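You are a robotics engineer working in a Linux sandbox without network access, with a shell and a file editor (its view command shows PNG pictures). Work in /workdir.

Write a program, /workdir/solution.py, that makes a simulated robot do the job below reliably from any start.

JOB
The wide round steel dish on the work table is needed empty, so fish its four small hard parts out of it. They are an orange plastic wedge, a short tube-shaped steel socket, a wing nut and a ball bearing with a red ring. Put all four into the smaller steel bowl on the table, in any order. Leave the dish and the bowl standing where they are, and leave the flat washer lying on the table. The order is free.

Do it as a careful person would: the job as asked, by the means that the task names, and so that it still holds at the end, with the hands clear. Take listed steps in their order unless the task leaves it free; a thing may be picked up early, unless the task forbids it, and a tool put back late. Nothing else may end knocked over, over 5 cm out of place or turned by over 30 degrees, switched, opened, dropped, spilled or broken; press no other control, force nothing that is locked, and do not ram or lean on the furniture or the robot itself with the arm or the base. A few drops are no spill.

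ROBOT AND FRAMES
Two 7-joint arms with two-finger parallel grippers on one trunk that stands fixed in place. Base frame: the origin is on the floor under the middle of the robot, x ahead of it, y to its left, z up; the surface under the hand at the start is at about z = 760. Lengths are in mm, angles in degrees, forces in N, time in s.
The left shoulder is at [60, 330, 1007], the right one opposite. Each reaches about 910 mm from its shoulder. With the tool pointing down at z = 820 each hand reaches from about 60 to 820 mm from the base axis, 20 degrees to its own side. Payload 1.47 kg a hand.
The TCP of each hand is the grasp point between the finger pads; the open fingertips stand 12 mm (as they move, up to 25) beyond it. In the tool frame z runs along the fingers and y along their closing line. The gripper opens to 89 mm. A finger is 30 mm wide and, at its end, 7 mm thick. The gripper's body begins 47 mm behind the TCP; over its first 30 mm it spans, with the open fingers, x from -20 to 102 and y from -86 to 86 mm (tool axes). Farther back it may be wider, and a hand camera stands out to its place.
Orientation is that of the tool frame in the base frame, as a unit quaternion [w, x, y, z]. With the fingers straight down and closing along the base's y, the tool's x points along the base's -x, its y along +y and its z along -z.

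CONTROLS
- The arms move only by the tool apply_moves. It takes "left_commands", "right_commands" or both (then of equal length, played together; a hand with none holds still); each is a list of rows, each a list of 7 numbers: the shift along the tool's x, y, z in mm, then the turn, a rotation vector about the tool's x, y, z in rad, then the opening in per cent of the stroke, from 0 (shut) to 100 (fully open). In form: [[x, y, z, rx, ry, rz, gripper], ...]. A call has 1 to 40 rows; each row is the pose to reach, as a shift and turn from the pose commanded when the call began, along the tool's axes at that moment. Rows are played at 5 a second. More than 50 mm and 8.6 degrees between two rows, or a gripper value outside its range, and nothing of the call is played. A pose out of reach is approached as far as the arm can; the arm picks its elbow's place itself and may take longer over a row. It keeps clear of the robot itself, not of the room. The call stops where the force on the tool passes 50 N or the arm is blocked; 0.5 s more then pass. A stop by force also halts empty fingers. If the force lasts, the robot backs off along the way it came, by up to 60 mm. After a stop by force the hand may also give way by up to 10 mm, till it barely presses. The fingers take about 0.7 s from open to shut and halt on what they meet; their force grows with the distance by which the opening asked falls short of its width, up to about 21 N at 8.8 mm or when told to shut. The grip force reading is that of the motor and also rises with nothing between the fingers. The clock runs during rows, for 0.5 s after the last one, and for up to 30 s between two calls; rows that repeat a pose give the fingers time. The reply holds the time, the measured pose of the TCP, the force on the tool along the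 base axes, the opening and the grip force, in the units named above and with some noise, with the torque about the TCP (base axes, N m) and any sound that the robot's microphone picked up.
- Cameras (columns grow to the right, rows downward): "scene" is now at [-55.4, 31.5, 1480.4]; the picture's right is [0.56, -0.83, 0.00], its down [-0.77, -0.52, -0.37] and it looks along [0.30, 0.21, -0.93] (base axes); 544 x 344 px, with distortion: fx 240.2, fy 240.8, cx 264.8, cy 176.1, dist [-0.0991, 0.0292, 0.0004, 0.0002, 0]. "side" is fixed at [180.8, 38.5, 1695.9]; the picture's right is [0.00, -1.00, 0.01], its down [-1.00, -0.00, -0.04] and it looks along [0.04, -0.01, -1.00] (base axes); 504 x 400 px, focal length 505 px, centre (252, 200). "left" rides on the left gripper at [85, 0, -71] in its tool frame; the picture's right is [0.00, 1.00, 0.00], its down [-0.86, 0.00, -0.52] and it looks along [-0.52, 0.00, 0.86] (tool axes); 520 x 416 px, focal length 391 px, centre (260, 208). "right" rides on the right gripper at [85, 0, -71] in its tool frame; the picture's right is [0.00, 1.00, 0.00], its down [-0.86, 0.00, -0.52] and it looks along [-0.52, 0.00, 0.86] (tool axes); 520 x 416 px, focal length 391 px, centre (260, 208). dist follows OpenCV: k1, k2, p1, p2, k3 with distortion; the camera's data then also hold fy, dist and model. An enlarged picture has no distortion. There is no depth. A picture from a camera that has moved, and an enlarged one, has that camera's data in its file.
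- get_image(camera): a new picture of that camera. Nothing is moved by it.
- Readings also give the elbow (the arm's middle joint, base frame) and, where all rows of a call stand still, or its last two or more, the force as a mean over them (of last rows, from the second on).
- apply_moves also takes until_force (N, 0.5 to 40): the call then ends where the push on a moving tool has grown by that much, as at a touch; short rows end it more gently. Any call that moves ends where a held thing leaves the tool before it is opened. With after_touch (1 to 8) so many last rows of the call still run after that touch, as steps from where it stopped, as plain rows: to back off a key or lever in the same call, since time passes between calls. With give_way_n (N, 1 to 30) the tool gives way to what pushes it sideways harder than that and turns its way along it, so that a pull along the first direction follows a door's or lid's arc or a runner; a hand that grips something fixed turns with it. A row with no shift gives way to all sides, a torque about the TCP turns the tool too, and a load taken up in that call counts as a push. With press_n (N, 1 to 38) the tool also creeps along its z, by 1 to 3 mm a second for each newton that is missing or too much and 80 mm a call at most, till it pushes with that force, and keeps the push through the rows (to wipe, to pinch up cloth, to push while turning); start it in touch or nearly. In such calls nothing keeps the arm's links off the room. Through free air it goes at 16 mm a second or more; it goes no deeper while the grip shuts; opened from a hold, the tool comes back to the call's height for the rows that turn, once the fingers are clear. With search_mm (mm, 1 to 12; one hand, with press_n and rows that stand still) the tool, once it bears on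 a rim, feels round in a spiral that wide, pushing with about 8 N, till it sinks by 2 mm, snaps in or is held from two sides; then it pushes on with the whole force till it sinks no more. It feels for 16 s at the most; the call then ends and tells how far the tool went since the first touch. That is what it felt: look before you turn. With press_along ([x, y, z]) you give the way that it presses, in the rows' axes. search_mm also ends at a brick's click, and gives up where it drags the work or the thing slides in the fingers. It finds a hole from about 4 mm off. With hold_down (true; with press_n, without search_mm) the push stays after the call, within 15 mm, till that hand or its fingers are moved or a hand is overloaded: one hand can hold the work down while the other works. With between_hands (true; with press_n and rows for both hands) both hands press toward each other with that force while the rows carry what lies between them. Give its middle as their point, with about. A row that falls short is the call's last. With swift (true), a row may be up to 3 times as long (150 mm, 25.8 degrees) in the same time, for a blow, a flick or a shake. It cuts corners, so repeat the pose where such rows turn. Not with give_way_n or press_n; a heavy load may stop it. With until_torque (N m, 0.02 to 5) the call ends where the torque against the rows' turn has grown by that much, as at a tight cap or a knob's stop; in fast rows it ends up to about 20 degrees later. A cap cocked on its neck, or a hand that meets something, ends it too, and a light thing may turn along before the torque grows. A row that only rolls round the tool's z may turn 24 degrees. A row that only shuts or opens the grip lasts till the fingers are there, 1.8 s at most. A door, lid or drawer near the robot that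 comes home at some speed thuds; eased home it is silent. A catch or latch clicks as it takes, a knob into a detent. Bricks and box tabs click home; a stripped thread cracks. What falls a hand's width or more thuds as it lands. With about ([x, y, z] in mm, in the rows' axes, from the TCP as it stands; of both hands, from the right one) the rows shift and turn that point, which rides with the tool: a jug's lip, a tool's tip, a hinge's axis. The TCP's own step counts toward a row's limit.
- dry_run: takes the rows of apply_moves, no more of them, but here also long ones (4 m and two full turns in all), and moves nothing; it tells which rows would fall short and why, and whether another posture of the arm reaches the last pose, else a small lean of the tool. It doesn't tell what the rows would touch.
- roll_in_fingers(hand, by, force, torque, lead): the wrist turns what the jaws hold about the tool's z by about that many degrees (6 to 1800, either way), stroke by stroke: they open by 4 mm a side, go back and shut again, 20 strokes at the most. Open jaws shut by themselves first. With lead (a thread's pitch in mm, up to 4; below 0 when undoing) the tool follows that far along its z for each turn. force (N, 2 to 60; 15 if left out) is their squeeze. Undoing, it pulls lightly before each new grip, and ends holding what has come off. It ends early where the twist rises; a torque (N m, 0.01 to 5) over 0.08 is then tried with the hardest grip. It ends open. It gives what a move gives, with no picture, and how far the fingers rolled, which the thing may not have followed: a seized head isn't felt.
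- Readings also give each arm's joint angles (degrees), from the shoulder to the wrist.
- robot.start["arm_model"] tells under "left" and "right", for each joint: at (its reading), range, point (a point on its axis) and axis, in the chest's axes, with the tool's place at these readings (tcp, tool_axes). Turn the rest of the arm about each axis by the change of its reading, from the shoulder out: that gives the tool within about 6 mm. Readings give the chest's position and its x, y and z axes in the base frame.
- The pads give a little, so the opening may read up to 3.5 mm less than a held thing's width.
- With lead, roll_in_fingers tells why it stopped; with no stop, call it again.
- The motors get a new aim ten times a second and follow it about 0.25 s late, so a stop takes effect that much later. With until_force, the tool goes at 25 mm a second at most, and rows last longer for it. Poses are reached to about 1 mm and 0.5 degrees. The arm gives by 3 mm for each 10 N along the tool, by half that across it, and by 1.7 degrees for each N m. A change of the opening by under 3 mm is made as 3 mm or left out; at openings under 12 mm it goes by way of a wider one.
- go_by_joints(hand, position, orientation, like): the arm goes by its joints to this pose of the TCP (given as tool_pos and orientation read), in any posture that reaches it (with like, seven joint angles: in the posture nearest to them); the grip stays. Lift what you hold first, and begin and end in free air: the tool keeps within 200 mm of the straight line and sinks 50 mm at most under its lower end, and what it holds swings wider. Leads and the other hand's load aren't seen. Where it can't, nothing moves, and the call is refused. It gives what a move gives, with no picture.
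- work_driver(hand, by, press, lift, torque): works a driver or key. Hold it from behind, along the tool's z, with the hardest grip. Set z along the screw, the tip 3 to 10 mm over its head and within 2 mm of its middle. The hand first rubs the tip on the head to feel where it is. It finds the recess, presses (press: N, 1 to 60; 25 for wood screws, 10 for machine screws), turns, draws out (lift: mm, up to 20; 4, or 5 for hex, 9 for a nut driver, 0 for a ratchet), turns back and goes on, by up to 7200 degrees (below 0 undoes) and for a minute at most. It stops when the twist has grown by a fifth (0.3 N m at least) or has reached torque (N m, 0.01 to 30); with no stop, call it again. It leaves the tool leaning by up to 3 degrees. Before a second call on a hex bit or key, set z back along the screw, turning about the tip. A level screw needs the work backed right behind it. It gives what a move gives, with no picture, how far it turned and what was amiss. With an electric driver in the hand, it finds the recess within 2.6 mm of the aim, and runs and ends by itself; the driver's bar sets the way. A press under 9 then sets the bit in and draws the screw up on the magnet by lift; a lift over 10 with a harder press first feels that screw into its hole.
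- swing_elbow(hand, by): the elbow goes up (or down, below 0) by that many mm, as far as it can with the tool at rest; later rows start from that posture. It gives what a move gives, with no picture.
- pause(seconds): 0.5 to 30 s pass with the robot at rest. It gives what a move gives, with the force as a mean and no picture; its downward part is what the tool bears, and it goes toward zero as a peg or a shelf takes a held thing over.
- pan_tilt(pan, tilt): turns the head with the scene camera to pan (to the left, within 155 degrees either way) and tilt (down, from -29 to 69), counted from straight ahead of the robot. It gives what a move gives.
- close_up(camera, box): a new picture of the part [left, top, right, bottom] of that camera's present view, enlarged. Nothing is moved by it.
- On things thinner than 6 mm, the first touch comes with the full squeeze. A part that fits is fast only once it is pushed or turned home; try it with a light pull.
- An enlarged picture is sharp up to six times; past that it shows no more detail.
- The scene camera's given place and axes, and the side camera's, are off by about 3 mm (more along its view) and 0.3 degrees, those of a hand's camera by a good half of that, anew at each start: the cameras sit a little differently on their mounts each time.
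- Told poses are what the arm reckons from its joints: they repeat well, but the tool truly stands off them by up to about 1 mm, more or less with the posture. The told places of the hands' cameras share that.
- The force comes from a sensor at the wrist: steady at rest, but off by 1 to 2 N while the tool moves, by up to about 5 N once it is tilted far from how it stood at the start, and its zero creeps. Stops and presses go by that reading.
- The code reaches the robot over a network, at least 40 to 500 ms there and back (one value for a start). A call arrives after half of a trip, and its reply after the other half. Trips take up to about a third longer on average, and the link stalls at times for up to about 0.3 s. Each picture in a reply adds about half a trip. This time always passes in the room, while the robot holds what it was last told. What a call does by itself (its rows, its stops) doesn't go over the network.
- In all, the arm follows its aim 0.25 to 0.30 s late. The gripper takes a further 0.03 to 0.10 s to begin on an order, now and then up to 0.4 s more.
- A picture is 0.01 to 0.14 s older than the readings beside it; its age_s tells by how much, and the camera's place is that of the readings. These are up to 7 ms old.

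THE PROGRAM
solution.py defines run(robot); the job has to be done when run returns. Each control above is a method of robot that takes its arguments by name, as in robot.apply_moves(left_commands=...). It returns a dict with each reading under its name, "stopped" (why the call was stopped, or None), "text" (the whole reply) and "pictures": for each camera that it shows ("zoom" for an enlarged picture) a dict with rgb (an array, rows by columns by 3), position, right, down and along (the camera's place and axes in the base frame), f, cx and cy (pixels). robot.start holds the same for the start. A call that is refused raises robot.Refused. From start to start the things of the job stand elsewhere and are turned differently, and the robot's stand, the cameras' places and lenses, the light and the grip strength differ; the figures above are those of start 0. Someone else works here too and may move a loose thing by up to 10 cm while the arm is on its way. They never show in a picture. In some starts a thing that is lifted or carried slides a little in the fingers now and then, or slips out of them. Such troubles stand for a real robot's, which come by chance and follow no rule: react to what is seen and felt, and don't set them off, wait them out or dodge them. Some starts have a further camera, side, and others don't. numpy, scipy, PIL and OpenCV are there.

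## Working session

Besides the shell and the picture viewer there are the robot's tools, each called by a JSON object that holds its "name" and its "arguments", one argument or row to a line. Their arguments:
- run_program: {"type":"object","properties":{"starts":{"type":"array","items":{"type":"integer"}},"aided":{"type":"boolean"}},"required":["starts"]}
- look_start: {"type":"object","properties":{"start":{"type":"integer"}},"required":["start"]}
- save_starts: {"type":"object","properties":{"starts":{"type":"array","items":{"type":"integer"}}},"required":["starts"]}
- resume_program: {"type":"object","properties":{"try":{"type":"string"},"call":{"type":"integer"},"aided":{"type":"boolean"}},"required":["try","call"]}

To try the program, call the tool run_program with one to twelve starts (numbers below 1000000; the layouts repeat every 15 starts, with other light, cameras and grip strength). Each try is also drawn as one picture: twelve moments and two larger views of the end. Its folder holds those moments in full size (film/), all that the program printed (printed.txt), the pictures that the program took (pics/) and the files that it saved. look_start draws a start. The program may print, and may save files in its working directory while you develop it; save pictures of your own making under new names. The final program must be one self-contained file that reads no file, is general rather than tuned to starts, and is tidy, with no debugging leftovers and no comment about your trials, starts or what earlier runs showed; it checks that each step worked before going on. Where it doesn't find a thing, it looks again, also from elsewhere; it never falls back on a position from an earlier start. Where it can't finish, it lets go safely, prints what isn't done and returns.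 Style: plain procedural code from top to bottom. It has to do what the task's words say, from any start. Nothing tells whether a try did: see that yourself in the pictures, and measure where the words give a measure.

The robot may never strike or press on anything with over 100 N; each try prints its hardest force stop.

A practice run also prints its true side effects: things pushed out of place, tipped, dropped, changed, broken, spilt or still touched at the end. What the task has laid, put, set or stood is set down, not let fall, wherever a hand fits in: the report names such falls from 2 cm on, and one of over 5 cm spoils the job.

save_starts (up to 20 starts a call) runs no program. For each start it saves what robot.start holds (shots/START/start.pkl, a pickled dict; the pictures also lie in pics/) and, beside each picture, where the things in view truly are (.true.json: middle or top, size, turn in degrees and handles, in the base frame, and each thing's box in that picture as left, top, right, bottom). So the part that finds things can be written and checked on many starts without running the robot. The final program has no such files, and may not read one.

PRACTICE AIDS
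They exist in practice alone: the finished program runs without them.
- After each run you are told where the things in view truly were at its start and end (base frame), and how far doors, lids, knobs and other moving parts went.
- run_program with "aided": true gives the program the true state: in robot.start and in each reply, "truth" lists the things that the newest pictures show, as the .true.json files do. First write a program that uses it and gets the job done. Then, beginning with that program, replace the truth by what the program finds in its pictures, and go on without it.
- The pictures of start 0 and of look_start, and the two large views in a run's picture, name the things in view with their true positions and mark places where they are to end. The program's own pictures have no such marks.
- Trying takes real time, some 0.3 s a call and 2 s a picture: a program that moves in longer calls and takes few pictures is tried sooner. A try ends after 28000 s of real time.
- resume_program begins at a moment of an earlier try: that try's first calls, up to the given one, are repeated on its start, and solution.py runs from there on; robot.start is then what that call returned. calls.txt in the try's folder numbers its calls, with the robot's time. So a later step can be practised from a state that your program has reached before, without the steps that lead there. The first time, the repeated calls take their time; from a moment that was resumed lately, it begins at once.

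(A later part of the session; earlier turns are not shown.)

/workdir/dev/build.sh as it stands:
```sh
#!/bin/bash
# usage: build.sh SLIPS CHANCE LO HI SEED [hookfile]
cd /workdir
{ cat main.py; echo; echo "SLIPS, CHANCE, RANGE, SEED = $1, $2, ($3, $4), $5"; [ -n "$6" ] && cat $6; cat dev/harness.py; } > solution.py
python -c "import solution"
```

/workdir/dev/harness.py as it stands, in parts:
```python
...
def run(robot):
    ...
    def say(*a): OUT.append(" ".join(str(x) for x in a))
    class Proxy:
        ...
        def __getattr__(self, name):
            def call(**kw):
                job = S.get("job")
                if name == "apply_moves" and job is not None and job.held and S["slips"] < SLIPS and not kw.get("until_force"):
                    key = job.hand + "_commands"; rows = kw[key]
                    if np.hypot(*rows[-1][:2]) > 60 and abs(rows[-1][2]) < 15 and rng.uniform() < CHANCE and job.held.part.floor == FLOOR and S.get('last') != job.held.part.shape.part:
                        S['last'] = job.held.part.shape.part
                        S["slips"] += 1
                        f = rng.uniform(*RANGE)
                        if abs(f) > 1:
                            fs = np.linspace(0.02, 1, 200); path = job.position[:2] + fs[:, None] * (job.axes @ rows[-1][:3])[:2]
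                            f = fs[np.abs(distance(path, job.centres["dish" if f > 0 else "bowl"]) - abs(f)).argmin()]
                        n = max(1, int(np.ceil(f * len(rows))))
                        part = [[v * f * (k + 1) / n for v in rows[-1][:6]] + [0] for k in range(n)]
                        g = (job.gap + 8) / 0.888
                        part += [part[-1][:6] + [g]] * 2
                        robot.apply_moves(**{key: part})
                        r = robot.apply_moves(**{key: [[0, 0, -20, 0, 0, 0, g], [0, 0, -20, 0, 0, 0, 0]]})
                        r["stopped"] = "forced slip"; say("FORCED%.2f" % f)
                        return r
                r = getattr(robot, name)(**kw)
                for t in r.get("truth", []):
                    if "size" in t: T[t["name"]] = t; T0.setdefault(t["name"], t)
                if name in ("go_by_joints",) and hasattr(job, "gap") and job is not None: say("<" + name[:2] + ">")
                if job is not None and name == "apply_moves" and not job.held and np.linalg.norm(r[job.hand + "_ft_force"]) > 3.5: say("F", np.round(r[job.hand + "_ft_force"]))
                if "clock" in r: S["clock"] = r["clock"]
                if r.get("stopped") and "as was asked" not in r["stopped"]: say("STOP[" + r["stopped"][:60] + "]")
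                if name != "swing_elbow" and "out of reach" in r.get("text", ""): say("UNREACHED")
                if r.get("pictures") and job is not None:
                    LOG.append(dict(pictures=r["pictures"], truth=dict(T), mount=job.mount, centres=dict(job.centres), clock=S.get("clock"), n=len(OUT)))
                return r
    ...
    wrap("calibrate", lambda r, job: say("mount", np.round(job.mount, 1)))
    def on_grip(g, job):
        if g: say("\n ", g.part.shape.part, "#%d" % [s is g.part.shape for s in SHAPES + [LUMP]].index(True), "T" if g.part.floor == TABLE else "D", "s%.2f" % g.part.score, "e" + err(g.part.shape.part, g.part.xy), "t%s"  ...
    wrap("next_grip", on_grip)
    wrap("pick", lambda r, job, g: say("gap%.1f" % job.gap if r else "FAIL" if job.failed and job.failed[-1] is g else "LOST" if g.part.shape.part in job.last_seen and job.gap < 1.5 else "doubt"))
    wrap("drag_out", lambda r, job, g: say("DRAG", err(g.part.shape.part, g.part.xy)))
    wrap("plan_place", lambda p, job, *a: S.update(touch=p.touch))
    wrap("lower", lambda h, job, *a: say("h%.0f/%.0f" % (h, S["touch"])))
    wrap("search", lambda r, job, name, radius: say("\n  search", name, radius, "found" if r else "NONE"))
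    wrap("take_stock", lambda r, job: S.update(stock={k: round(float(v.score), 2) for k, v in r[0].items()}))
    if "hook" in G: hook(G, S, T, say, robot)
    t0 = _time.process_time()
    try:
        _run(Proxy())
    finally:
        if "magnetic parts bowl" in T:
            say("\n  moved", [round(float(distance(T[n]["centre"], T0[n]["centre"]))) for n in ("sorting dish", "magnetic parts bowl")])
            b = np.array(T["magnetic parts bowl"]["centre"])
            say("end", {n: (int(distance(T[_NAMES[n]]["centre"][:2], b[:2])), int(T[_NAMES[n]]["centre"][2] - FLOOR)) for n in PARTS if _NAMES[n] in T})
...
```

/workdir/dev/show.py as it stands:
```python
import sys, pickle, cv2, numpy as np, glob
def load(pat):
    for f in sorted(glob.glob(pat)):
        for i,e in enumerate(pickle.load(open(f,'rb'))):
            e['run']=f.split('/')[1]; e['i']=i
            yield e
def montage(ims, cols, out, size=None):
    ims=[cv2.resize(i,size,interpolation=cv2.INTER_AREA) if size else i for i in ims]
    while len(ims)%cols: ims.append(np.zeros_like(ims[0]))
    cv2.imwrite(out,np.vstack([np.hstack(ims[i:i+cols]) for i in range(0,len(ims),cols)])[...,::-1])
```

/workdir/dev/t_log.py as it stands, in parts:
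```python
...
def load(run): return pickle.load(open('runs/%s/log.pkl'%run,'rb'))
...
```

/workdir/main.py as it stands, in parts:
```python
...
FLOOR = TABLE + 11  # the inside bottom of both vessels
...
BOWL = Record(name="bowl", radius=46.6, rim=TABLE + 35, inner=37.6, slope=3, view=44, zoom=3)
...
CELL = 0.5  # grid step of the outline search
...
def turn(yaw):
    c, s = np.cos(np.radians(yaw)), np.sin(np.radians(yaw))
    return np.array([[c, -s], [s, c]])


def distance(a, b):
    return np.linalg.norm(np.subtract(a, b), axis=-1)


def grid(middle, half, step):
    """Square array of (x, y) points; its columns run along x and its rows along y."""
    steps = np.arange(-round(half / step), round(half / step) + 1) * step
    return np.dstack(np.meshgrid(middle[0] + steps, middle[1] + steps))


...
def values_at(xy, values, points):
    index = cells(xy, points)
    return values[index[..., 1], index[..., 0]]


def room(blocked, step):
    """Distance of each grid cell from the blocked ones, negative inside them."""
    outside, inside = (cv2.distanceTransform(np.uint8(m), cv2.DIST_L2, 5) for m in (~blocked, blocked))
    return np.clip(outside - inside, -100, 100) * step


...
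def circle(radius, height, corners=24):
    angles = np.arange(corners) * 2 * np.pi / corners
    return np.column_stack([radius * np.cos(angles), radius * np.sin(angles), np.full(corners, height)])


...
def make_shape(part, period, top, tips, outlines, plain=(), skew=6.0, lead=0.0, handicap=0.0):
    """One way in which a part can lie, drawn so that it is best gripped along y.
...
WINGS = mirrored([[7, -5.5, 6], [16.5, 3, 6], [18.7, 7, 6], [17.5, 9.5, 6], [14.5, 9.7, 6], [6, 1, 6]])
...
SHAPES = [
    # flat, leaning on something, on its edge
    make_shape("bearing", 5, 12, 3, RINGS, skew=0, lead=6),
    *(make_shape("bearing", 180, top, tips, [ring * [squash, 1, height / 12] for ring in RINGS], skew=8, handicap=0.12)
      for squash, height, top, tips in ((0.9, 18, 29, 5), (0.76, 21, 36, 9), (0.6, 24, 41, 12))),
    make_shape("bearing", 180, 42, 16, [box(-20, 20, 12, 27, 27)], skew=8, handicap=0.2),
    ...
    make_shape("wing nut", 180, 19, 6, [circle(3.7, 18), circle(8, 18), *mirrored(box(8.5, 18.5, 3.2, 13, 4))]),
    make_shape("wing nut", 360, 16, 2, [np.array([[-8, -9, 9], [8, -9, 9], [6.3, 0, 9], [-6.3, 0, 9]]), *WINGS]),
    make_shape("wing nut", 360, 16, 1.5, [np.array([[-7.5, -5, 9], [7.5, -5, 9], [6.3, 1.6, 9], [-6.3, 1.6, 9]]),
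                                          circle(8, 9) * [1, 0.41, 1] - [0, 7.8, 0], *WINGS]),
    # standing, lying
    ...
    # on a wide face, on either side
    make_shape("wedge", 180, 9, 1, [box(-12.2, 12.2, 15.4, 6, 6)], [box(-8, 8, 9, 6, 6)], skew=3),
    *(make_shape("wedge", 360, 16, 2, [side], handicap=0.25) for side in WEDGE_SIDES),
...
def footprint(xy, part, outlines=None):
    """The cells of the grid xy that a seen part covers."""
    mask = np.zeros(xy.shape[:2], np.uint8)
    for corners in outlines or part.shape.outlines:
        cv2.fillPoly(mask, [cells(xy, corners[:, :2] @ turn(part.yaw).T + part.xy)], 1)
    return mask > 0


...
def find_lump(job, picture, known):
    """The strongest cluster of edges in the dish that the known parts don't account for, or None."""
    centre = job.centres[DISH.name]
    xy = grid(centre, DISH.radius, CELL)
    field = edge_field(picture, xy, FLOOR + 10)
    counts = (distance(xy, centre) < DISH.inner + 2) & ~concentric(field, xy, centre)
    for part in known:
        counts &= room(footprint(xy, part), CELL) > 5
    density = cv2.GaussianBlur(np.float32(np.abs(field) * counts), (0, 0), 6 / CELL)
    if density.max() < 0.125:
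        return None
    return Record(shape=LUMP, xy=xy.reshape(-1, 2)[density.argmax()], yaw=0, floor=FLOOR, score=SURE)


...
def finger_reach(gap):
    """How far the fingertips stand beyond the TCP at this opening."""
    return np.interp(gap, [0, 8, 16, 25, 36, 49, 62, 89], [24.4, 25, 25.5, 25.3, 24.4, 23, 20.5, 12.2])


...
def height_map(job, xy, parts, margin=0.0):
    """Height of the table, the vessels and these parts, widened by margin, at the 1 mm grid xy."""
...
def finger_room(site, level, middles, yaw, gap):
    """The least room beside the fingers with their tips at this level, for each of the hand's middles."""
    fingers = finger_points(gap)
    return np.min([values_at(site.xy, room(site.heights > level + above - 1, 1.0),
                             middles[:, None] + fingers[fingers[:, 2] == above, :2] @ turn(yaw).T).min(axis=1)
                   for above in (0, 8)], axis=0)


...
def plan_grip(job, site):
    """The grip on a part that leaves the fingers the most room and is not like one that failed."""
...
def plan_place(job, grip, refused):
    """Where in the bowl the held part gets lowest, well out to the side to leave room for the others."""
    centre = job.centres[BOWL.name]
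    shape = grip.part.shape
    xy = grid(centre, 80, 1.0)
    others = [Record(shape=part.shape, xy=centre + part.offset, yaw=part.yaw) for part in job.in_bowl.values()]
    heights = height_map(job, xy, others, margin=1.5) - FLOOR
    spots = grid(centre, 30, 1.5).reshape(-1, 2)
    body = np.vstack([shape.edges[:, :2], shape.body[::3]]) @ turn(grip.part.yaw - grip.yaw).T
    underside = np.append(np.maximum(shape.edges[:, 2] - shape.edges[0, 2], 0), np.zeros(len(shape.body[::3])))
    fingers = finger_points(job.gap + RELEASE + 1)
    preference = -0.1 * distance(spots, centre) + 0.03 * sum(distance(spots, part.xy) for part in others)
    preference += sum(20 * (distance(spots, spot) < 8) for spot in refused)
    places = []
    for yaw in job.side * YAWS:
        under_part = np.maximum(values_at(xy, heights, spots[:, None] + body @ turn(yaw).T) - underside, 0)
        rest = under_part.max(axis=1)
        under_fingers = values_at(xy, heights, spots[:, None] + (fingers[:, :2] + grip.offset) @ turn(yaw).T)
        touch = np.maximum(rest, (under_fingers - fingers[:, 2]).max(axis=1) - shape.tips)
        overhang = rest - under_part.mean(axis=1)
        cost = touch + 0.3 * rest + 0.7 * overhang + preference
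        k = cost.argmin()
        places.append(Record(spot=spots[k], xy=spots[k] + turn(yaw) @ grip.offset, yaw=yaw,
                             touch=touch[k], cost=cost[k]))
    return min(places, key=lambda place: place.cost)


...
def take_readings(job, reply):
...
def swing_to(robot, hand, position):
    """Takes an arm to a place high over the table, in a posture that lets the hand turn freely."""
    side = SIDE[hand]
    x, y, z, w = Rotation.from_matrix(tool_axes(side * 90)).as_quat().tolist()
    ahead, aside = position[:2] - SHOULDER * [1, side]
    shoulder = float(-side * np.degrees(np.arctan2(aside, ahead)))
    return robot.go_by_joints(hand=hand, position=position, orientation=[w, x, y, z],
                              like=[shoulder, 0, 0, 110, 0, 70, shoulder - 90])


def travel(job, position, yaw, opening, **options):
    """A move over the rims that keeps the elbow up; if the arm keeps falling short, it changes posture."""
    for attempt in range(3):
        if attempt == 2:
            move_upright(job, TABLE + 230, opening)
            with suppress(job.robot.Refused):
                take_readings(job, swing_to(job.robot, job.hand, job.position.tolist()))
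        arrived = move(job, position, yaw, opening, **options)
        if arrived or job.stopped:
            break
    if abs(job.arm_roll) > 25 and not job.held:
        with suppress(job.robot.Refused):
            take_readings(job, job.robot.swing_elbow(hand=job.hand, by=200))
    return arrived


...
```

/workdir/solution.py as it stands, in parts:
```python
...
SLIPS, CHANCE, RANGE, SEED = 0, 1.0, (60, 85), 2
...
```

View /workdir/view/g.png

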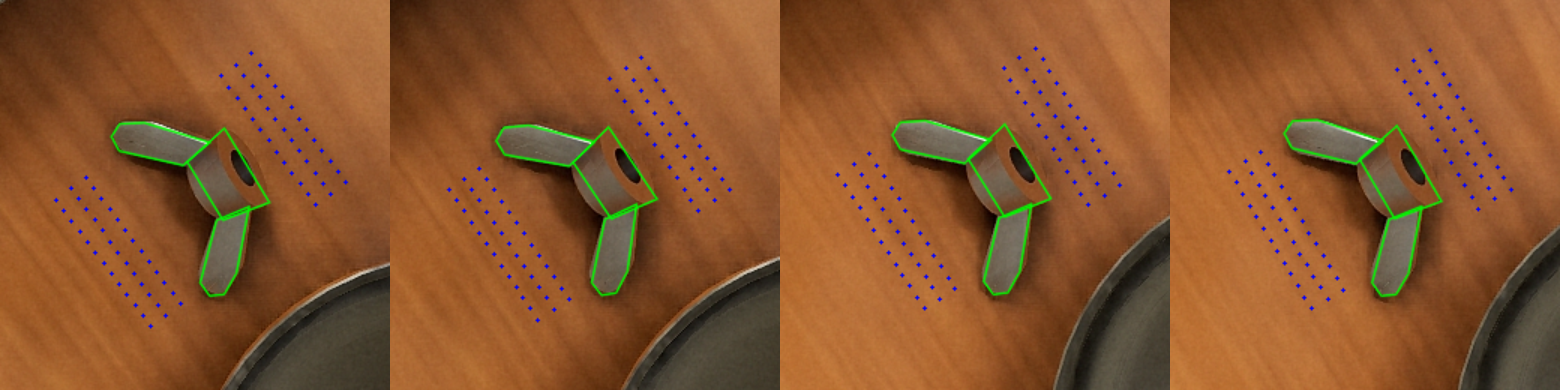

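```bash
cd /workdir && python - <<'E'
s=open('main.py').read()
def rep(a,b):
    global s
    assert s.count(a)==1,(s.count(a),a)
    s=s.replace(a,b)
rep('make_shape("wing nut", 360, 16, 2, [np.array([[-8, -9, 9], [8, -9, 9], [6.3, 0, 9], [-6.3, 0, 9]]), *WINGS]),',
    'make_shape("wing nut", 360, 16, -1, [np.array([[-8, -9, 9], [8, -9, 9], [6.3, 0, 9], [-6.3, 0, 9]]), *WINGS]),')
rep('''    make_shape("wing nut", 360, 16, 1.5, [np.array([[-7.5, -5, 9], [7.5, -5, 9], [6.3, 1.6, 9], [-6.3, 1.6, 9]]),
                                          circle''','''    make_shape("wing nut", 360, 16, -1, [np.array([[-7.5, -5, 9], [7.5, -5, 9], [6.3, 1.6, 9], [-6.3, 1.6, 9]]),
                                         circle''')
rep('make_shape("wedge", 180, 9, 1, ','make_shape("wedge", 180, 9, 0, ')
rep('room(footprint(xy, part), CELL) > 5','room(footprint(xy, part), CELL) > 9')
rep('''room(site.heights > level + above - 1, 1.0),''','''room(site.heights > max(level + above - 1, site.part.floor), 1.0),''')
rep('''    return np.min([values_at(site.xy, room(site.heights > max(level + above - 1, site.part.floor), 1.0),
                             middles[:, None] + fingers[fingers[:, 2] == above, :2] @ turn(yaw).T).min(axis=1)
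                   for above in (0, 8)], axis=0)''','''    rooms = []
    for above in (0, 8):
        blocked = site.heights > max(level + above - 1, site.part.floor)
        points = middles[:, None] + fingers[fingers[:, 2] == above, :2] @ turn(yaw).T
        rooms.append(values_at(site.xy, room(blocked, 1.0), points).min(axis=1))
    return np.minimum(*rooms)''')
open('main.py','w').write(s)
h=open('dev/harness.py').read()
h=h.replace('say("F", np.round(r[job.hand + "_ft_force"]))','say("F%d%s" % (r[job.hand + "_ft_force"][2], "t" if kw.get("until_force") else ""))')
open('dev/harness.py','w').write(h)
E
dev/build.sh 0 1.0 60 85 2; awk '$2>405 && $2<418' runs/014_start10/calls.txt
```

```text
178 406.1 s apply_moves
179 407.1 s swing_elbow
180 407.2 s get_image
181 407.4 s close_up
182 415.4 s apply_moves
183 416.4 s swing_elbow
184 416.5 s get_image
185 416.6 s close_up
```

{"name": "resume_program", "arguments": {
  "try": "014_start10",
  "call": 183,
  "aided": true
}}

```text
start 10: the program ran to its end; ended at 588 s after 100 calls; force stops 0; side effects: none; picture: runs/015_start10/film.png
truly, at the start (base frame, mm): printed wedge middle [344.0, 72.0, 775.0], turned -90.0 degrees; magnetic parts bowl middle [361.0, 290.0, 777.0], turned -105.0 degrees; socket middle [398.0, 71.0, 785.0], turned -90.0 degrees; wing nut middle [342.0, 125.0, 781.0], turned -90.0 degrees; ball bearing middle [394.0, 125.0, 777.0], turned -90.0 degrees; sorting dish middle [370.0, 99.0, 781.0], turned -90.0 degrees; motor plug middle [611.0, 90.0, 768.0], turned -90.0 degrees; kitchen scale tare button middle [514.0, 215.0, 779.0], slid to -0.0 (shut 0.0, open 2.0); washer middle [330.0, -121.0, 761.0], turned -90.0 degrees; kitchen scale middle [600.0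, 270.0, 769.0], turned -90.0 degrees; open key middle [518.0, -270.0, 820.0], slid to -0.0 (shut 0.0, open 3.0); motor lead middle [692.0, -56.0, 763.0]; wire brush middle [700.0, 138.0, 780.0], turned 0.0 degrees; close key middle [518.0, -303.0, 820.0], slid to -0.0 (shut 0.0, open 3.0); microfibre cloth middle [721.0, 569.0, 763.0], its own corners [[556.0, 738.0, 764.0], [553.0, 415.0, 763.0], [876.0, 406.0, 764.0], [879.0, 730.0, 763.0]], 100% lying open; wooden test cylinder middle [680.0, -255.0, 815.0], turned -90.0 degrees
truly, at the end (base frame, mm): printed wedge middle [342.0, 303.0, 775.0], turned 128.0 degrees; magnetic parts bowl middle [361.0, 290.0, 777.0], turned -105.0 degrees; socket middle [380.0, 298.0, 791.0], turned 18.0 degrees; wing nut middle [355.0, 271.0, 781.0], turned -88.0 degrees; ball bearing middle [378.0, 295.0, 777.0], turned 167.0 degrees; sorting dish middle [370.0, 99.0, 781.0], turned -90.0 degrees; kitchen scale tare button middle [514.0, 215.0, 779.0], slid to -0.0 (shut 0.0, open 2.0); motor plug middle [611.0, 90.0, 768.0], turned -90.0 degrees; kitchen scale middle [600.0, 270.0, 769.0], turned -90.0 degrees; washer middle [330.0, -121.0, 761.0], turned -90.0 degrees; mode switch middle [520.0, -376.0, 823.0], slid to 0.0 (shut 0.0, open 16.0); cycle key middle [518.0, -336.0, 820.0], slid to -0.0 (shut 0.0, open 3.0); driver power switch middle [562.0, -376.0, 823.0], slid to 0.0 (shut 0.0, open 16.0); close key middle [518.0, -303.0, 820.0], slid to -0.0 (shut 0.0, open 3.0); wire brush middle [700.0, 138.0, 780.0], turned 0.0 degrees; steel base plate middle [523.0, -522.0, 766.0], turned -90.0 degrees
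truly, parts that move: kitchen scale tare button slides from 0 (shut) to 2 (open) mm: -0 at the start, -0 to -0 on the way, -0 at the end; open key slides from 0 (shut) to 3 (open) mm: -0 at the start, -0 to -0 on the way, -0 at the end; close key slides from 0 (shut) to 3 (open) mm: -0 at the start, -0 to -0 on the way, -0 at the end; mode switch slides from 0 (shut) to 16 (open) mm: 0 at the start, 0 to 0 on the way, 0 at the end; cycle key slides from 0 (shut) to 3 (open) mm: -0 at the start, -0 to -0 on the way, -0 at the end; driver power switch slides from 0 (shut) to 16 (open) mm: 0 at the start, 0 to 0 on the way, 0 at the end
All four parts are in the bowl.
left scene 4.1 6.4 mount [-1.5  0.4  0.5] 
  wedge #11 D s0.89 e1.8 t0 m3.0 o-8 gap16.3 h0/0 
  bearing #2 D s0.61 e4.0 t53 m-21.7 o-16 DRAG 28.2 
  bearing #0 D s0.85 e0.8 t0 m5.6 o-6 gap41.6 h8/9 
  lump #14 D s0.45 e? tNone m-2.4 o-16 DRAG ? 
  socket #10 D s0.70 e0.6 t90 m3.6 o-4 gap28.0 h17/9 h19/12 
  moved [0, 0] end {'bearing': (17, 6), 'socket': (20, 20), 'wing nut': (19, 10), 'wedge': (23, 4)} [0.79, 0.59, 0.59, 0.53] clock 588.0 cpu 41
```

```bash
cd /workdir && python - <<'E'
h=open('dev/harness.py').read()
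a=h.index('                if name == "apply_moves" and job is not None and job.held'); b=h.index('                r = getattr(robot, name)(**kw)')
h=h[:a]+'''                if name == "apply_moves" and job is not None and job.held and not kw.get("until_force"):
                    key = job.hand + "_commands"; rows = kw[key]; who = job.held.part.shape.part
                    if np.hypot(*rows[-1][:2]) > 25 and abs(rows[-1][2]) < 15 and S.get(who, 0) < SLIPS.get(who[:2], 0) and rng.uniform() < CHANCE:
                        S[who] = S.get(who, 0) + 1
                        d, b = job.centres["dish"], job.centres["bowl"]; f = rng.uniform(*RANGE)
                        u = turn(rng.uniform(-25, 25)) @ (b - d) / distance(b, d)
                        goal = d + u * f if f > 1 else b + u * f if f < -1 else d + (b - d) * f
                        shift = job.axes.T @ np.array([*(goal - job.position[:2]), 0])
                        n = int(np.linalg.norm(shift) / 25) + 1
                        robot.apply_moves(**{key: [[*(shift * (k + 1) / n), 0, 0, 0, 0] for k in range(n)]})
                        g = (job.gap + 8) / 0.888; tilt = rng.uniform() < TILT
                        a = rng.uniform(0, 6.28); rot = np.array([np.cos(a) * 0.6, np.sin(a) * 0.5, 0]) * tilt
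                        v = np.array([*(rng.normal(size=2) * 8), 0]); up = np.array([0, 0, -12.0 * tilt])
                        part = [[*(up * k / 6), *(rot * k / 6), 0] for k in range(1, 7)] if tilt else []
                        part += [[*(up + v * k), *rot, g] for k in (1, 2)]
                        robot.apply_moves(**{key: part})
                        back = Rotation.from_rotvec(rot).inv()
                        r = robot.apply_moves(**{key: [[*back.apply([0, 0, -20]), *(-rot * k / 6), g if k < 3 else 0] for k in range(1, 7)]})
                        r["stopped"] = "forced slip"; say("FORCED%.2g" % f)
                        return r
'''+h[b:]
open('dev/harness.py','w').write(h)
open('dev/build.sh','w').write('''#!/bin/bash
# usage: build.sh "be=1,so=1,wi=1,we=1" CHANCE LO HI SEED TILT [hookfile]
cd /workdir
{ cat main.py; echo; echo "SLIPS, CHANCE, RANGE, SEED, TILT = dict($1), $2, ($3, $4), $5, $6"; [ -n "$7" ] && cat $7; cat dev/harness.py; } > solution.py
python -c "import solution"
''')
E
dev/build.sh "wi=7,so=2,we=2" 1.0 0.35 0.7 3 0.8
```

```text
(no output)
```

{"name": "run_program", "arguments": {
  "starts": [6,9],
  "aided": true
}}

```text
start 6: the program ran to its end; ended at 791 s after 385 calls; force stops 0; side effects: none; picture: runs/016_start6/film.png
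truly, at the start (base frame, mm): printed wedge middle [394.0, -267.0, 775.0], turned -90.0 degrees; magnetic parts bowl middle [369.0, 59.0, 777.0], turned -89.0 degrees; socket middle [448.0, -268.0, 785.0], turned -90.0 degrees; wing nut middle [392.0, -214.0, 781.0], turned -90.0 degrees; ball bearing middle [444.0, -214.0, 777.0], turned -90.0 degrees; mode switch middle [570.0, -376.0, 823.0], slid to 0.0 (shut 0.0, open 16.0); cycle key middle [568.0, -336.0, 820.0], slid to -0.0 (shut 0.0, open 3.0); driver power switch middle [612.0, -376.0, 823.0], slid to 0.0 (shut 0.0, open 16.0); washer middle [380.0, -460.0, 761.0], turned -90.0 degrees; close key middle [568.0, -303.0, 820.0], slid to -0.0 (shut 0.0, open 3.0); steel base plate middle [573.0, -522.0, 766.0], turned -90.0 degrees; claw driver middle [590.0, -330.0, 788.0], turned -90.0 degrees; open key middle [568.0, -270.0, 820.0], slid to -0.0 (shut 0.0, open 3.0); sorting dish middle [420.0, -240.0, 781.0], turned -90.0 degrees; motor plug middle [661.0, 90.0, 768.0], turned -90.0 degrees; kitchen scale tare button middle [564.0, 215.0, 779.0], slid to -0.0 (shut 0.0, open 2.0)
truly, at the end (base frame, mm): printed wedge middle [390.0, 54.0, 789.0], turned -110.0 degrees; magnetic parts bowl middle [368.0, 59.0, 777.0], turned -89.0 degrees; socket middle [387.0, 52.0, 779.0], turned 161.0 degrees; wing nut middle [350.0, 67.0, 784.0], turned -109.0 degrees; ball bearing middle [355.0, 64.0, 777.0], turned 20.0 degrees; sorting dish middle [420.0, -240.0, 781.0], turned -90.0 degrees; open key middle [568.0, -270.0, 820.0], slid to -0.0 (shut 0.0, open 3.0); close key middle [568.0, -303.0, 820.0], slid to -0.0 (shut 0.0, open 3.0); cycle key middle [568.0, -336.0, 820.0], slid to -0.0 (shut 0.0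, open 3.0); mode switch middle [570.0, -376.0, 823.0], slid to 0.0 (shut 0.0, open 16.0); claw driver middle [590.0, -330.0, 788.0], turned -90.0 degrees; washer middle [380.0, -460.0, 761.0], turned -90.0 degrees; wooden test cylinder middle [730.0, -255.0, 815.0], turned -90.0 degrees; steel base plate middle [573.0, -522.0, 766.0], turned -90.0 degrees; driver mains cord middle [815.0, -273.0, 917.0]; motor lead middle [742.0, -56.0, 763.0]
truly, parts that move: mode switch slides from 0 (shut) to 16 (open) mm: 0 at the start, 0 to 0 on the way, 0 at the end; cycle key slides from 0 (shut) to 3 (open) mm: -0 at the start, -0 to -0 on the way, -0 at the end; driver power switch slides from 0 (shut) to 16 (open) mm: 0 at the start, 0 to 0 on the way, 0 at the end; close key slides from 0 (shut) to 3 (open) mm: -0 at the start, -0 to -0 on the way, -0 at the end; open key slides from 0 (shut) to 3 (open) mm: -0 at the start, -0 to -0 on the way, -0 at the end; kitchen scale tare button slides from 0 (shut) to 2 (open) mm: -0 at the start, -0 to -0 on the way, -0 at the end
All four parts are in the bowl.
right scene 5.7 7.1 mount [ 1.6 -1.4  2.9] 
  bearing #0 D s0.91 e1.4 t0 m5.5 o6 gap41.5 h-0/0 
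  socket #9 D s0.68 e1.2 t0 m5.6 o0 gap16.8 FORCED0.56 
  search socket 160 found 
  socket #10 T s0.71 e1.2 t90 m5.5 o0 gap19.5 FORCED0.38 
  search socket 160 found 
  socket #10 T s0.62 e1.6 t90 m3.3 o-6 gap28.0 h9/3 
  wing nut #5 D s0.71 e1.6 t0 m4.8 o4 gap12.5 FORCED0.37 
  search wing nut 160 found 
  wing nut #7 T s0.63 e2.4 t114 m5.1 o0 doubt 
  search wing nut 160 found 
  wing nut #8 T s0.61 e2.4 t114 m5.1 o0 F10 gap14.5 FORCED0.55 
  search wing nut 160 found 
  wing nut #8 T s0.56 e2.7 t114 m5.1 o0 doubt 
  search wing nut 160 found 
  wing nut #8 T s0.56 e2.7 t114 m5.1 o0 gap20.5 FORCED0.6 
  search wing nut 160 found 
  wing nut #8 T s0.68 e1.9 t114 m5.6 o0 gap20.0 FORCED0.55 
  search wing nut 160 found 
  wing nut #8 T s0.56 e2.6 t114 m5.1 o0 gap20.5 FORCED0.36 
  search wing nut 160 found 
  wing nut #8 T s0.57 e2.0 t114 m5.1 o0 doubt 
  search wing nut 160 found 
  wing nut #8 T s0.58 e1.7 t114 m5.6 o0 F9 gap14.8 FORCED0.42 
  search wing nut 160 found 
  wing nut #7 T s0.59 e2.4 t114 m5.1 o0 doubt 
  search wing nut 160 found 
  wing nut #7 T s0.57 e2.4 t114 m5.1 o0 gap20.5 FORCED0.57 
  search wing nut 160 found 
  wing nut #8 T s0.67 e0.7 t114 m5.6 o0 gap20.5 h12/13 
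  wedge #11 D s0.94 e1.7 t0 m4.5 o-6 gap16.0 FORCED0.36 
  search wedge 800 found 
  wedge #11 T s0.86 e1.6 t0 m5.3 o-2 gap16.0 FORCED0.67 
  search wedge 800 found 
  wedge #11 T s0.87 e2.8 t156 m5.4 o0 gap16.0 h16/19 
  moved [0, 1] end {'bearing': (13, 6), 'socket': (20, 8), 'wing nut': (19, 13), 'wedge': (22, 18)} [0.7, 0.74, 0.55, 0.31] clock 789.5 cpu 179

start 9: the program ran to its end; ended at 630 s after 413 calls; force stops 0; side effects: none; picture: runs/016_start9/film.png
truly, at the start (base frame, mm): printed wedge middle [344.0, -277.0, 775.0], turned -90.0 degrees; magnetic parts bowl middle [447.0, 17.0, 777.0], turned 71.0 degrees; socket middle [398.0, -278.0, 785.0], turned -90.0 degrees; wing nut middle [342.0, -224.0, 781.0], turned -90.0 degrees; ball bearing middle [394.0, -224.0, 777.0], turned -90.0 degrees; mode switch middle [520.0, -376.0, 823.0], slid to 0.0 (shut 0.0, open 16.0); washer middle [330.0, -470.0, 761.0], turned -90.0 degrees; cycle key middle [518.0, -336.0, 820.0], slid to -0.0 (shut 0.0, open 3.0); driver power switch middle [562.0, -376.0, 823.0], slid to 0.0 (shut 0.0, open 16.0); close key middle [518.0, -303.0, 820.0], slid to -0.0 (shut 0.0, open 3.0); open key middle [518.0, -270.0, 820.0], slid to -0.0 (shut 0.0, open 3.0); sorting dish middle [370.0, -250.0, 781.0], turned -90.0 degrees; steel base plate middle [523.0, -522.0, 766.0], turned -90.0 degrees; claw driver middle [540.0, -330.0, 788.0], turned -90.0 degrees; motor plug middle [611.0, 90.0, 768.0], turned -90.0 degrees; kitchen scale tare button middle [514.0, 215.0, 779.0], slid to -0.0 (shut 0.0, open 2.0)
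truly, at the end (base frame, mm): printed wedge middle [463.0, 0.0, 801.0], turned -1.0 degrees; magnetic parts bowl middle [448.0, 17.0, 777.0], turned 71.0 degrees; socket middle [465.0, 9.0, 779.0], turned 148.0 degrees; wing nut middle [434.0, 27.0, 788.0], turned 160.0 degrees; ball bearing middle [437.0, 22.0, 777.0], turned 20.0 degrees; kitchen scale tare button middle [514.0, 215.0, 779.0], slid to -0.0 (shut 0.0, open 2.0); motor plug middle [611.0, 90.0, 768.0], turned -90.0 degrees; kitchen scale middle [600.0, 270.0, 769.0], turned -90.0 degrees; wire brush middle [700.0, 138.0, 780.0], turned 0.0 degrees; motor lead middle [692.0, -56.0, 763.0]; open key middle [518.0, -270.0, 820.0], slid to -0.0 (shut 0.0, open 3.0); sorting dish middle [370.0, -250.0, 781.0], turned -90.0 degrees; dowel block middle [820.0, 270.0, 780.0], turned -82.0 degrees; close key middle [518.0, -303.0, 820.0], slid to -0.0 (shut 0.0, open 3.0); wooden test cylinder middle [680.0, -255.0, 815.0], turned -90.0 degrees
truly, parts that move: mode switch slides from 0 (shut) to 16 (open) mm: 0 at the start, 0 to 0 on the way, 0 at the end; cycle key slides from 0 (shut) to 3 (open) mm: -0 at the start, -0 to -0 on the way, -0 at the end; driver power switch slides from 0 (shut) to 16 (open) mm: 0 at the start, 0 to 0 on the way, 0 at the end; close key slides from 0 (shut) to 3 (open) mm: -0 at the start, -0 to -0 on the way, -0 at the end; open key slides from 0 (shut) to 3 (open) mm: -0 at the start, -0 to -0 on the way, -0 at the end; kitchen scale tare button slides from 0 (shut) to 2 (open) mm: -0 at the start, -0 to -0 on the way, -0 at the end
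All four parts are in the bowl.
right scene 8.2 7.6 mount [-0.  -0.6 -1.7] 
  bearing #0 D s0.90 e0.9 t0 m5.5 o6 gap41.6 h-0/0 
  socket #9 D s0.63 e0.8 t0 m5.6 o0 gap19.1 FORCED0.59 
  search socket 160 found 
  socket #10 T s0.63 e1.0 t90 m5.6 o0 doubt 
  search socket 160 found 
  socket #10 T s0.64 e1.1 t90 m5.6 o0 gap19.1 FORCED0.65 
  search socket 160 found 
  socket #10 T s0.54 e1.2 t90 m5.3 o0 doubt 
  search socket 160 found 
  socket #10 T s0.53 e0.8 t90 m5.3 o0 gap19.1 h11/12 
  wing nut #5 D s0.67 e0.8 t0 m4.8 o4 gap12.4 FORCED0.54 
  search wing nut 160 found 
  wing nut #5 T s0.66 e0.8 t0 m5.1 o0 gap12.4 FORCED0.56 
  search wing nut 160 found 
  wing nut #8 T s0.65 e1.8 t114 m5.5 o-2 gap19.9 FORCED0.62 
  search wing nut 160 found 
  wing nut #5 T s0.64 e0.5 t0 m5.1 o0 gap12.4 FORCED0.48 
  search wing nut 160 found 
  wing nut #5 T s0.62 e0.2 t0 m5.1 o0 gap12.8 FORCED0.51 
  search wing nut 160 found 
  wing nut #7 T s0.68 e1.5 t90 m5.6 o0 gap18.9 FORCED0.67 
  search wing nut 160 found 
  wing nut #7 T s0.77 e1.6 t90 m5.6 o0 gap18.9 FORCED0.7 
  search wing nut 160 found 
  wing nut #8 T s0.69 e1.7 t114 m5.1 o0 gap20.4 h12/13 
  wedge #11 D s0.93 e1.5 t0 m4.7 o-4 gap16.0 FORCED0.67 
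  search wedge 800 found 
  wedge #11 T s0.92 e1.1 t0 m5.6 o0 gap16.0 FORCED0.66 
  search wedge 800 found 
  wedge #11 T s0.61 e6.5 t90 m5.4 o0 gap17.2 h17/19 
  search wedge 160 NONE 
  moved [0, 1] end {'bearing': (12, 6), 'socket': (18, 8), 'wing nut': (17, 17), 'wedge': (22, 30)} [0.68, 0.68, 0.52] clock 629.2 cpu 173
```

```bash
cd /workdir && python - <<'E'
s=open('main.py').read()
def rep(a,b):
    global s
    assert s.count(a)==1,(s.count(a),a)
    s=s.replace(a,b)
rep('''        cost = touch + 0.3 * rest + 0.7 * overhang + preference
''','''        too_high = np.maximum(FLOOR + rest + shape.top / 2 + 6 - BOWL.rim, 0)
        too_far_to_drop = np.maximum(touch - rest - 14, 0)
        cost = touch + 0.3 * rest + 0.7 * overhang + 3 * (too_high + too_far_to_drop) + preference
''')
rep('touch=touch[k], cost=cost[k]))','touch=touch[k], rest=rest[k], cost=cost[k]))')
open('main.py','w').write(s)
E
cat > dev/t_place.py <<'E'
import sys; sys.path.insert(0,'dev')
from t_log import *
GAP={0:41.6,5:12.4,7:19,8:20.4,9:18,10:19.3,11:16,12:9.4}
ims=[]
for spec in sys.argv[1:]:
    job=Record(centres={'dish':np.array([400.,-200]),'bowl':np.array([400.,100])},side=1,failed=[],dragged=[],in_bowl={})
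    im=np.zeros((260,260,3),np.uint8); P=lambda p:np.int32((p-job.centres['bowl'])*2.5+130)
    cv2.circle(im,(130,130),94,(120,120,120),1); out=[]
    for k,n in enumerate(map(int,spec.split(','))):
        sh=SHAPES[n]; part=Record(shape=sh,xy=job.centres['dish'],yaw=40,floor=FLOOR,score=1)
        xy=grid(part.xy,70,1.0); g=plan_grip(job,Record(part=part,xy=xy,heights=height_map(job,xy,[]))); job.gap=GAP[n]
        p=plan_place(job,g,[]); yaw=part.yaw-g.yaw+p.yaw
        job.in_bowl[sh.part]=Record(shape=sh,offset=p.spot-job.centres['bowl'],yaw=yaw)
        for c in sh.outlines: cv2.polylines(im,[P(c[:,:2]@turn(yaw).T+p.spot)],True,[(255,80,80),(80,255,80),(120,160,255),(255,200,0)][k],1)
        out.append('%s %.0f/%.0f'%(sh.part[:2],p.touch,p.rest))
    print(spec,out); ims.append(im)
montage(ims,6,'view/g.png')
E
python dev/t_place.py 0,9,5,11 0,10,5,11 0,10,8,11 0,9,8,11 0,10,11,8 0,10,11,5 9,5,11,0 10,8,11,0 0,5,11,9 0,5,11,10 0,9,11,5 0,9,11,8
```

```text
0,9,5,11 ['be 0/0', 'so 0/0', 'wi 9/0', 'we 12/12']
0,10,5,11 ['be 0/0', 'so 12/0', 'wi 17/5', 'we 12/12']
0,10,8,11 ['be 0/0', 'so 12/0', 'wi 13/12', 'we 19/12']
0,9,8,11 ['be 0/0', 'so 0/0', 'wi 13/12', 'we 12/12']
0,10,11,8 ['be 0/0', 'so 12/0', 'we 12/12', 'wi 20/12']
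0,10,11,5 ['be 0/0', 'so 12/0', 'we 12/12', 'wi 17/5']
9,5,11,0 ['so 0/0', 'wi 0/0', 'we 0/0', 'be 25/15']
10,8,11,0 ['so 0/0', 'wi 1/0', 'we 15/0', 'be 16/16']
0,5,11,9 ['be 0/0', 'wi 9/0', 'we 12/0', 'so 7/0']
0,5,11,10 ['be 0/0', 'wi 9/0', 'we 12/0', 'so 18/9']
0,9,11,5 ['be 0/0', 'so 0/0', 'we 13/0', 'wi 9/9']
0,9,11,8 ['be 0/0', 'so 0/0', 'we 13/0', 'wi 13/12']
```

View /workdir/view/g.png

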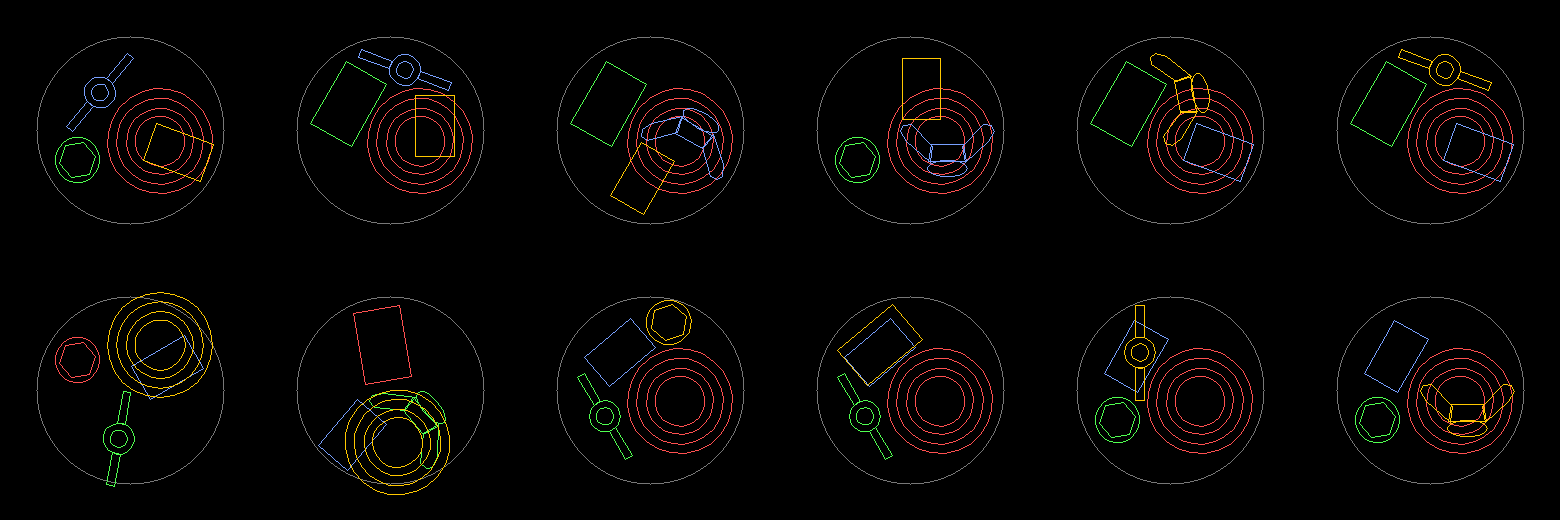

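```bash
cd /workdir && python - <<'E'
import pickle,numpy as np
for k in range(20):
    s=pickle.load(open('shots/%d/start.pkl'%k,'rb'))
    print(k,*[str(np.round(s[n]).astype(int).tolist()).replace(' ','') for n in('left_tool_pos','left_joint angles','right_tool_pos','right_joint angles','chest position')],round(s['left_finger_gap']),list(s['pictures'])[3:])
E
```

```text
0 [454,200,1041] [71,-19,-46,118,-14,76,-150] [360,-155,1100] [65,-28,-25,119,-12,87,-137] [0,0,1007] 89 ['side']
1 [459,60,1010] [27,1,7,109,0,70,-146] [417,-321,1075] [59,-35,-42,121,-23,87,-156] [0,0,1007] 89 ['side']
2 [459,-60,1013] [40,16,5,89,-1,75,-135] [420,-484,1088] [-65,-21,34,114,12,84,146] [0,0,1007] 89 ['side']
3 [381,90,1107] [38,-14,-1,109,0,85,-143] [358,-158,1111] [62,-28,-23,117,-11,89,-139] [0,0,1007] 89 ['side']
4 [370,130,1079] [61,-23,-22,120,-9,82,-139] [398,-238,1056] [76,-39,-44,125,-26,86,-139] [0,0,1007] 89 ['side']
5 [503,14,1070] [18,14,21,83,-5,83,-141] [475,-368,1072] [-61,-19,47,112,14,81,162] [0,0,1007] 89 ['side']
6 [460,-50,1020] [37,15,7,90,-2,76,-135] [451,-455,1019] [-77,-22,51,121,18,74,147] [0,0,1007] 89 ['side']
7 [461,-33,985] [35,13,8,98,-2,69,-136] [364,-485,1115] [-64,-30,27,117,13,90,140] [0,0,1007] 89 ['side']
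8 [462,20,1056] [26,6,12,96,-1,79,-141] [409,-481,1071] [-75,-27,41,118,18,83,140] [0,0,1007] 89 ['side']
9 [390,-35,1081] [44,3,4,95,0,82,-132] [348,-454,1114] [-66,-37,28,120,16,93,138] [0,0,1007] 89 ['side']
10 [452,459,1056] [-41,-14,20,116,5,77,158] [463,19,1055] [32,11,10,89,-2,80,-138] [0,0,1007] 89 ['side']
11 [461,-36,986] [32,14,11,97,-3,70,-136] [398,-407,1103] [-62,-33,35,118,18,90,149] [0,0,1007] 89 ['side']
12 [408,218,1069] [37,-23,-16,122,-6,80,-156] [362,-150,1100] [57,-26,-20,118,-9,86,-140] [0,0,1007] 89 ['side']
13 [446,123,1046] [52,-9,-23,113,-3,75,-149] [409,-218,1054] [78,-35,-46,123,-24,84,-139] [0,0,1007] 89 ['side']
14 [379,101,1112] [50,-16,-12,110,-3,86,-141] [446,-272,1014] [84,-40,-59,124,-34,82,-141] [0,0,1007] 89 ['side']
15 [376,110,1100] [52,-18,-14,113,-4,85,-141] [406,-223,1063] [78,-36,-45,122,-24,86,-139] [0,0,1007] 89 ['side']
16 [389,49,1077] [34,-9,6,109,1,80,-140] [384,-258,1087] [75,-43,-41,122,-26,93,-139] [0,0,1007] 89 ['side']
17 [463,2,1078] [32,8,8,89,-1,83,-140] [436,-470,1039] [-82,-26,50,120,20,78,142] [0,0,1007] 89 ['side']
18 [359,156,1096] [61,-28,-23,120,-11,86,-139] [408,-219,1079] [78,-35,-44,119,-24,87,-139] [0,0,1007] 89 ['side']
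19 [372,122,1089] [61,-22,-22,117,-8,84,-139] [435,-257,1054] [91,-46,-56,119,-36,91,-135] [0,0,1007] 89 ['side']
```

```bash
cd /workdir && python - <<'E'
s=open('main.py').read()
def rep(a,b):
    global s
    assert s.count(a)==1,(s.count(a),a)
    s=s.replace(a,b)
rep('''    return robot.go_by_joints(hand=hand, position=position, orientation=[w, x, y, z],
                              like=[shoulder, 0, 0, 110, 0, 70, shoulder - 90])
''','''    try:
        return robot.go_by_joints(hand=hand, position=position, orientation=[w, x, y, z],
                                  like=[shoulder, 0, 0, 110, 0, 70, shoulder - 90])
    except robot.Refused:
        return robot.pause(seconds=0.5)
''')
rep('''in a posture that lets the hand turn freely."""''','''in a posture that lets the hand turn freely, if it can."""''')
rep('''            with suppress(job.robot.Refused):
                take_readings(job, swing_to(job.robot, job.hand, job.position.tolist()))
''','''            take_readings(job, swing_to(job.robot, job.hand, job.position.tolist()))
''')
open('main.py','w').write(s)
h=open('dev/harness.py').read()
h=h.replace('''    if "hook" in G''','''    _fp = G.setdefault("_orig_fp", G["find_parts"])
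    def fp(job, picture, middle, half, floor, shapes, least):
        if half == 3:
            r = _fp(job, picture, middle, half, floor, shapes, 0.01); sc = max([p.score for p in r.values()] + [0])
            if sc < 0.45: say("hov%.2f" % sc)
        return _fp(job, picture, middle, half, floor, shapes, least)
    G["find_parts"] = fp
    if "hook" in G''')
h=h.replace('''                if "clock" in r:''','''                if kw.get("until_force") and not job.held and r["stopped"]: say("t%.1f" % (r[job.hand + "_tool_pos"][2] - finger_reach(r[job.hand + "_finger_gap"]) - S.get("floor", 0)))
                if "clock" in r:''').replace('''        if g: say(''','''        if g: S["floor"] = g.part.floor
        if g: say(''')
h=h.replace('''say("\\n  search", name, radius, "found" if r else "NONE")''','''say("srch" if r else "\\n search %s %d NONE" % (name, radius))''')
open('dev/harness.py','w').write(h)
E
cat > dev/hook_moved.py <<'E'
def hook(G, S, T, say, robot):
    """Pretends that the vessels were moved, by shifting what the program remembers of them."""
    pick0, n = G["pick"], [0]
    def pick1(job, grip):
        n[0] += 1
        if n[0] in (2, 6):
            d = np.array([-35.0, 45.0]) if n[0] == 2 else np.array([9.0, -12.0])
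            job.centres["dish"] = job.centres["dish"] + d; grip.xy = grip.xy + d; grip.part.xy = grip.part.xy + d; say("DISHMOVED")
        r = pick0(job, grip)
        if r:
            d = {1: [-60, 75], 3: [40, -30], 4: [-8, 9], 5: [0, -100]}.get(n[0], [70, 70])
            job.centres["bowl"] = job.centres["bowl"] + d; say("BOWLMOVED")
        return r
    G["pick"] = pick1
E
dev/build.sh "" 1.0 0.35 0.7 3 0.8 dev/hook_moved.py
```

```text
(no output)
```

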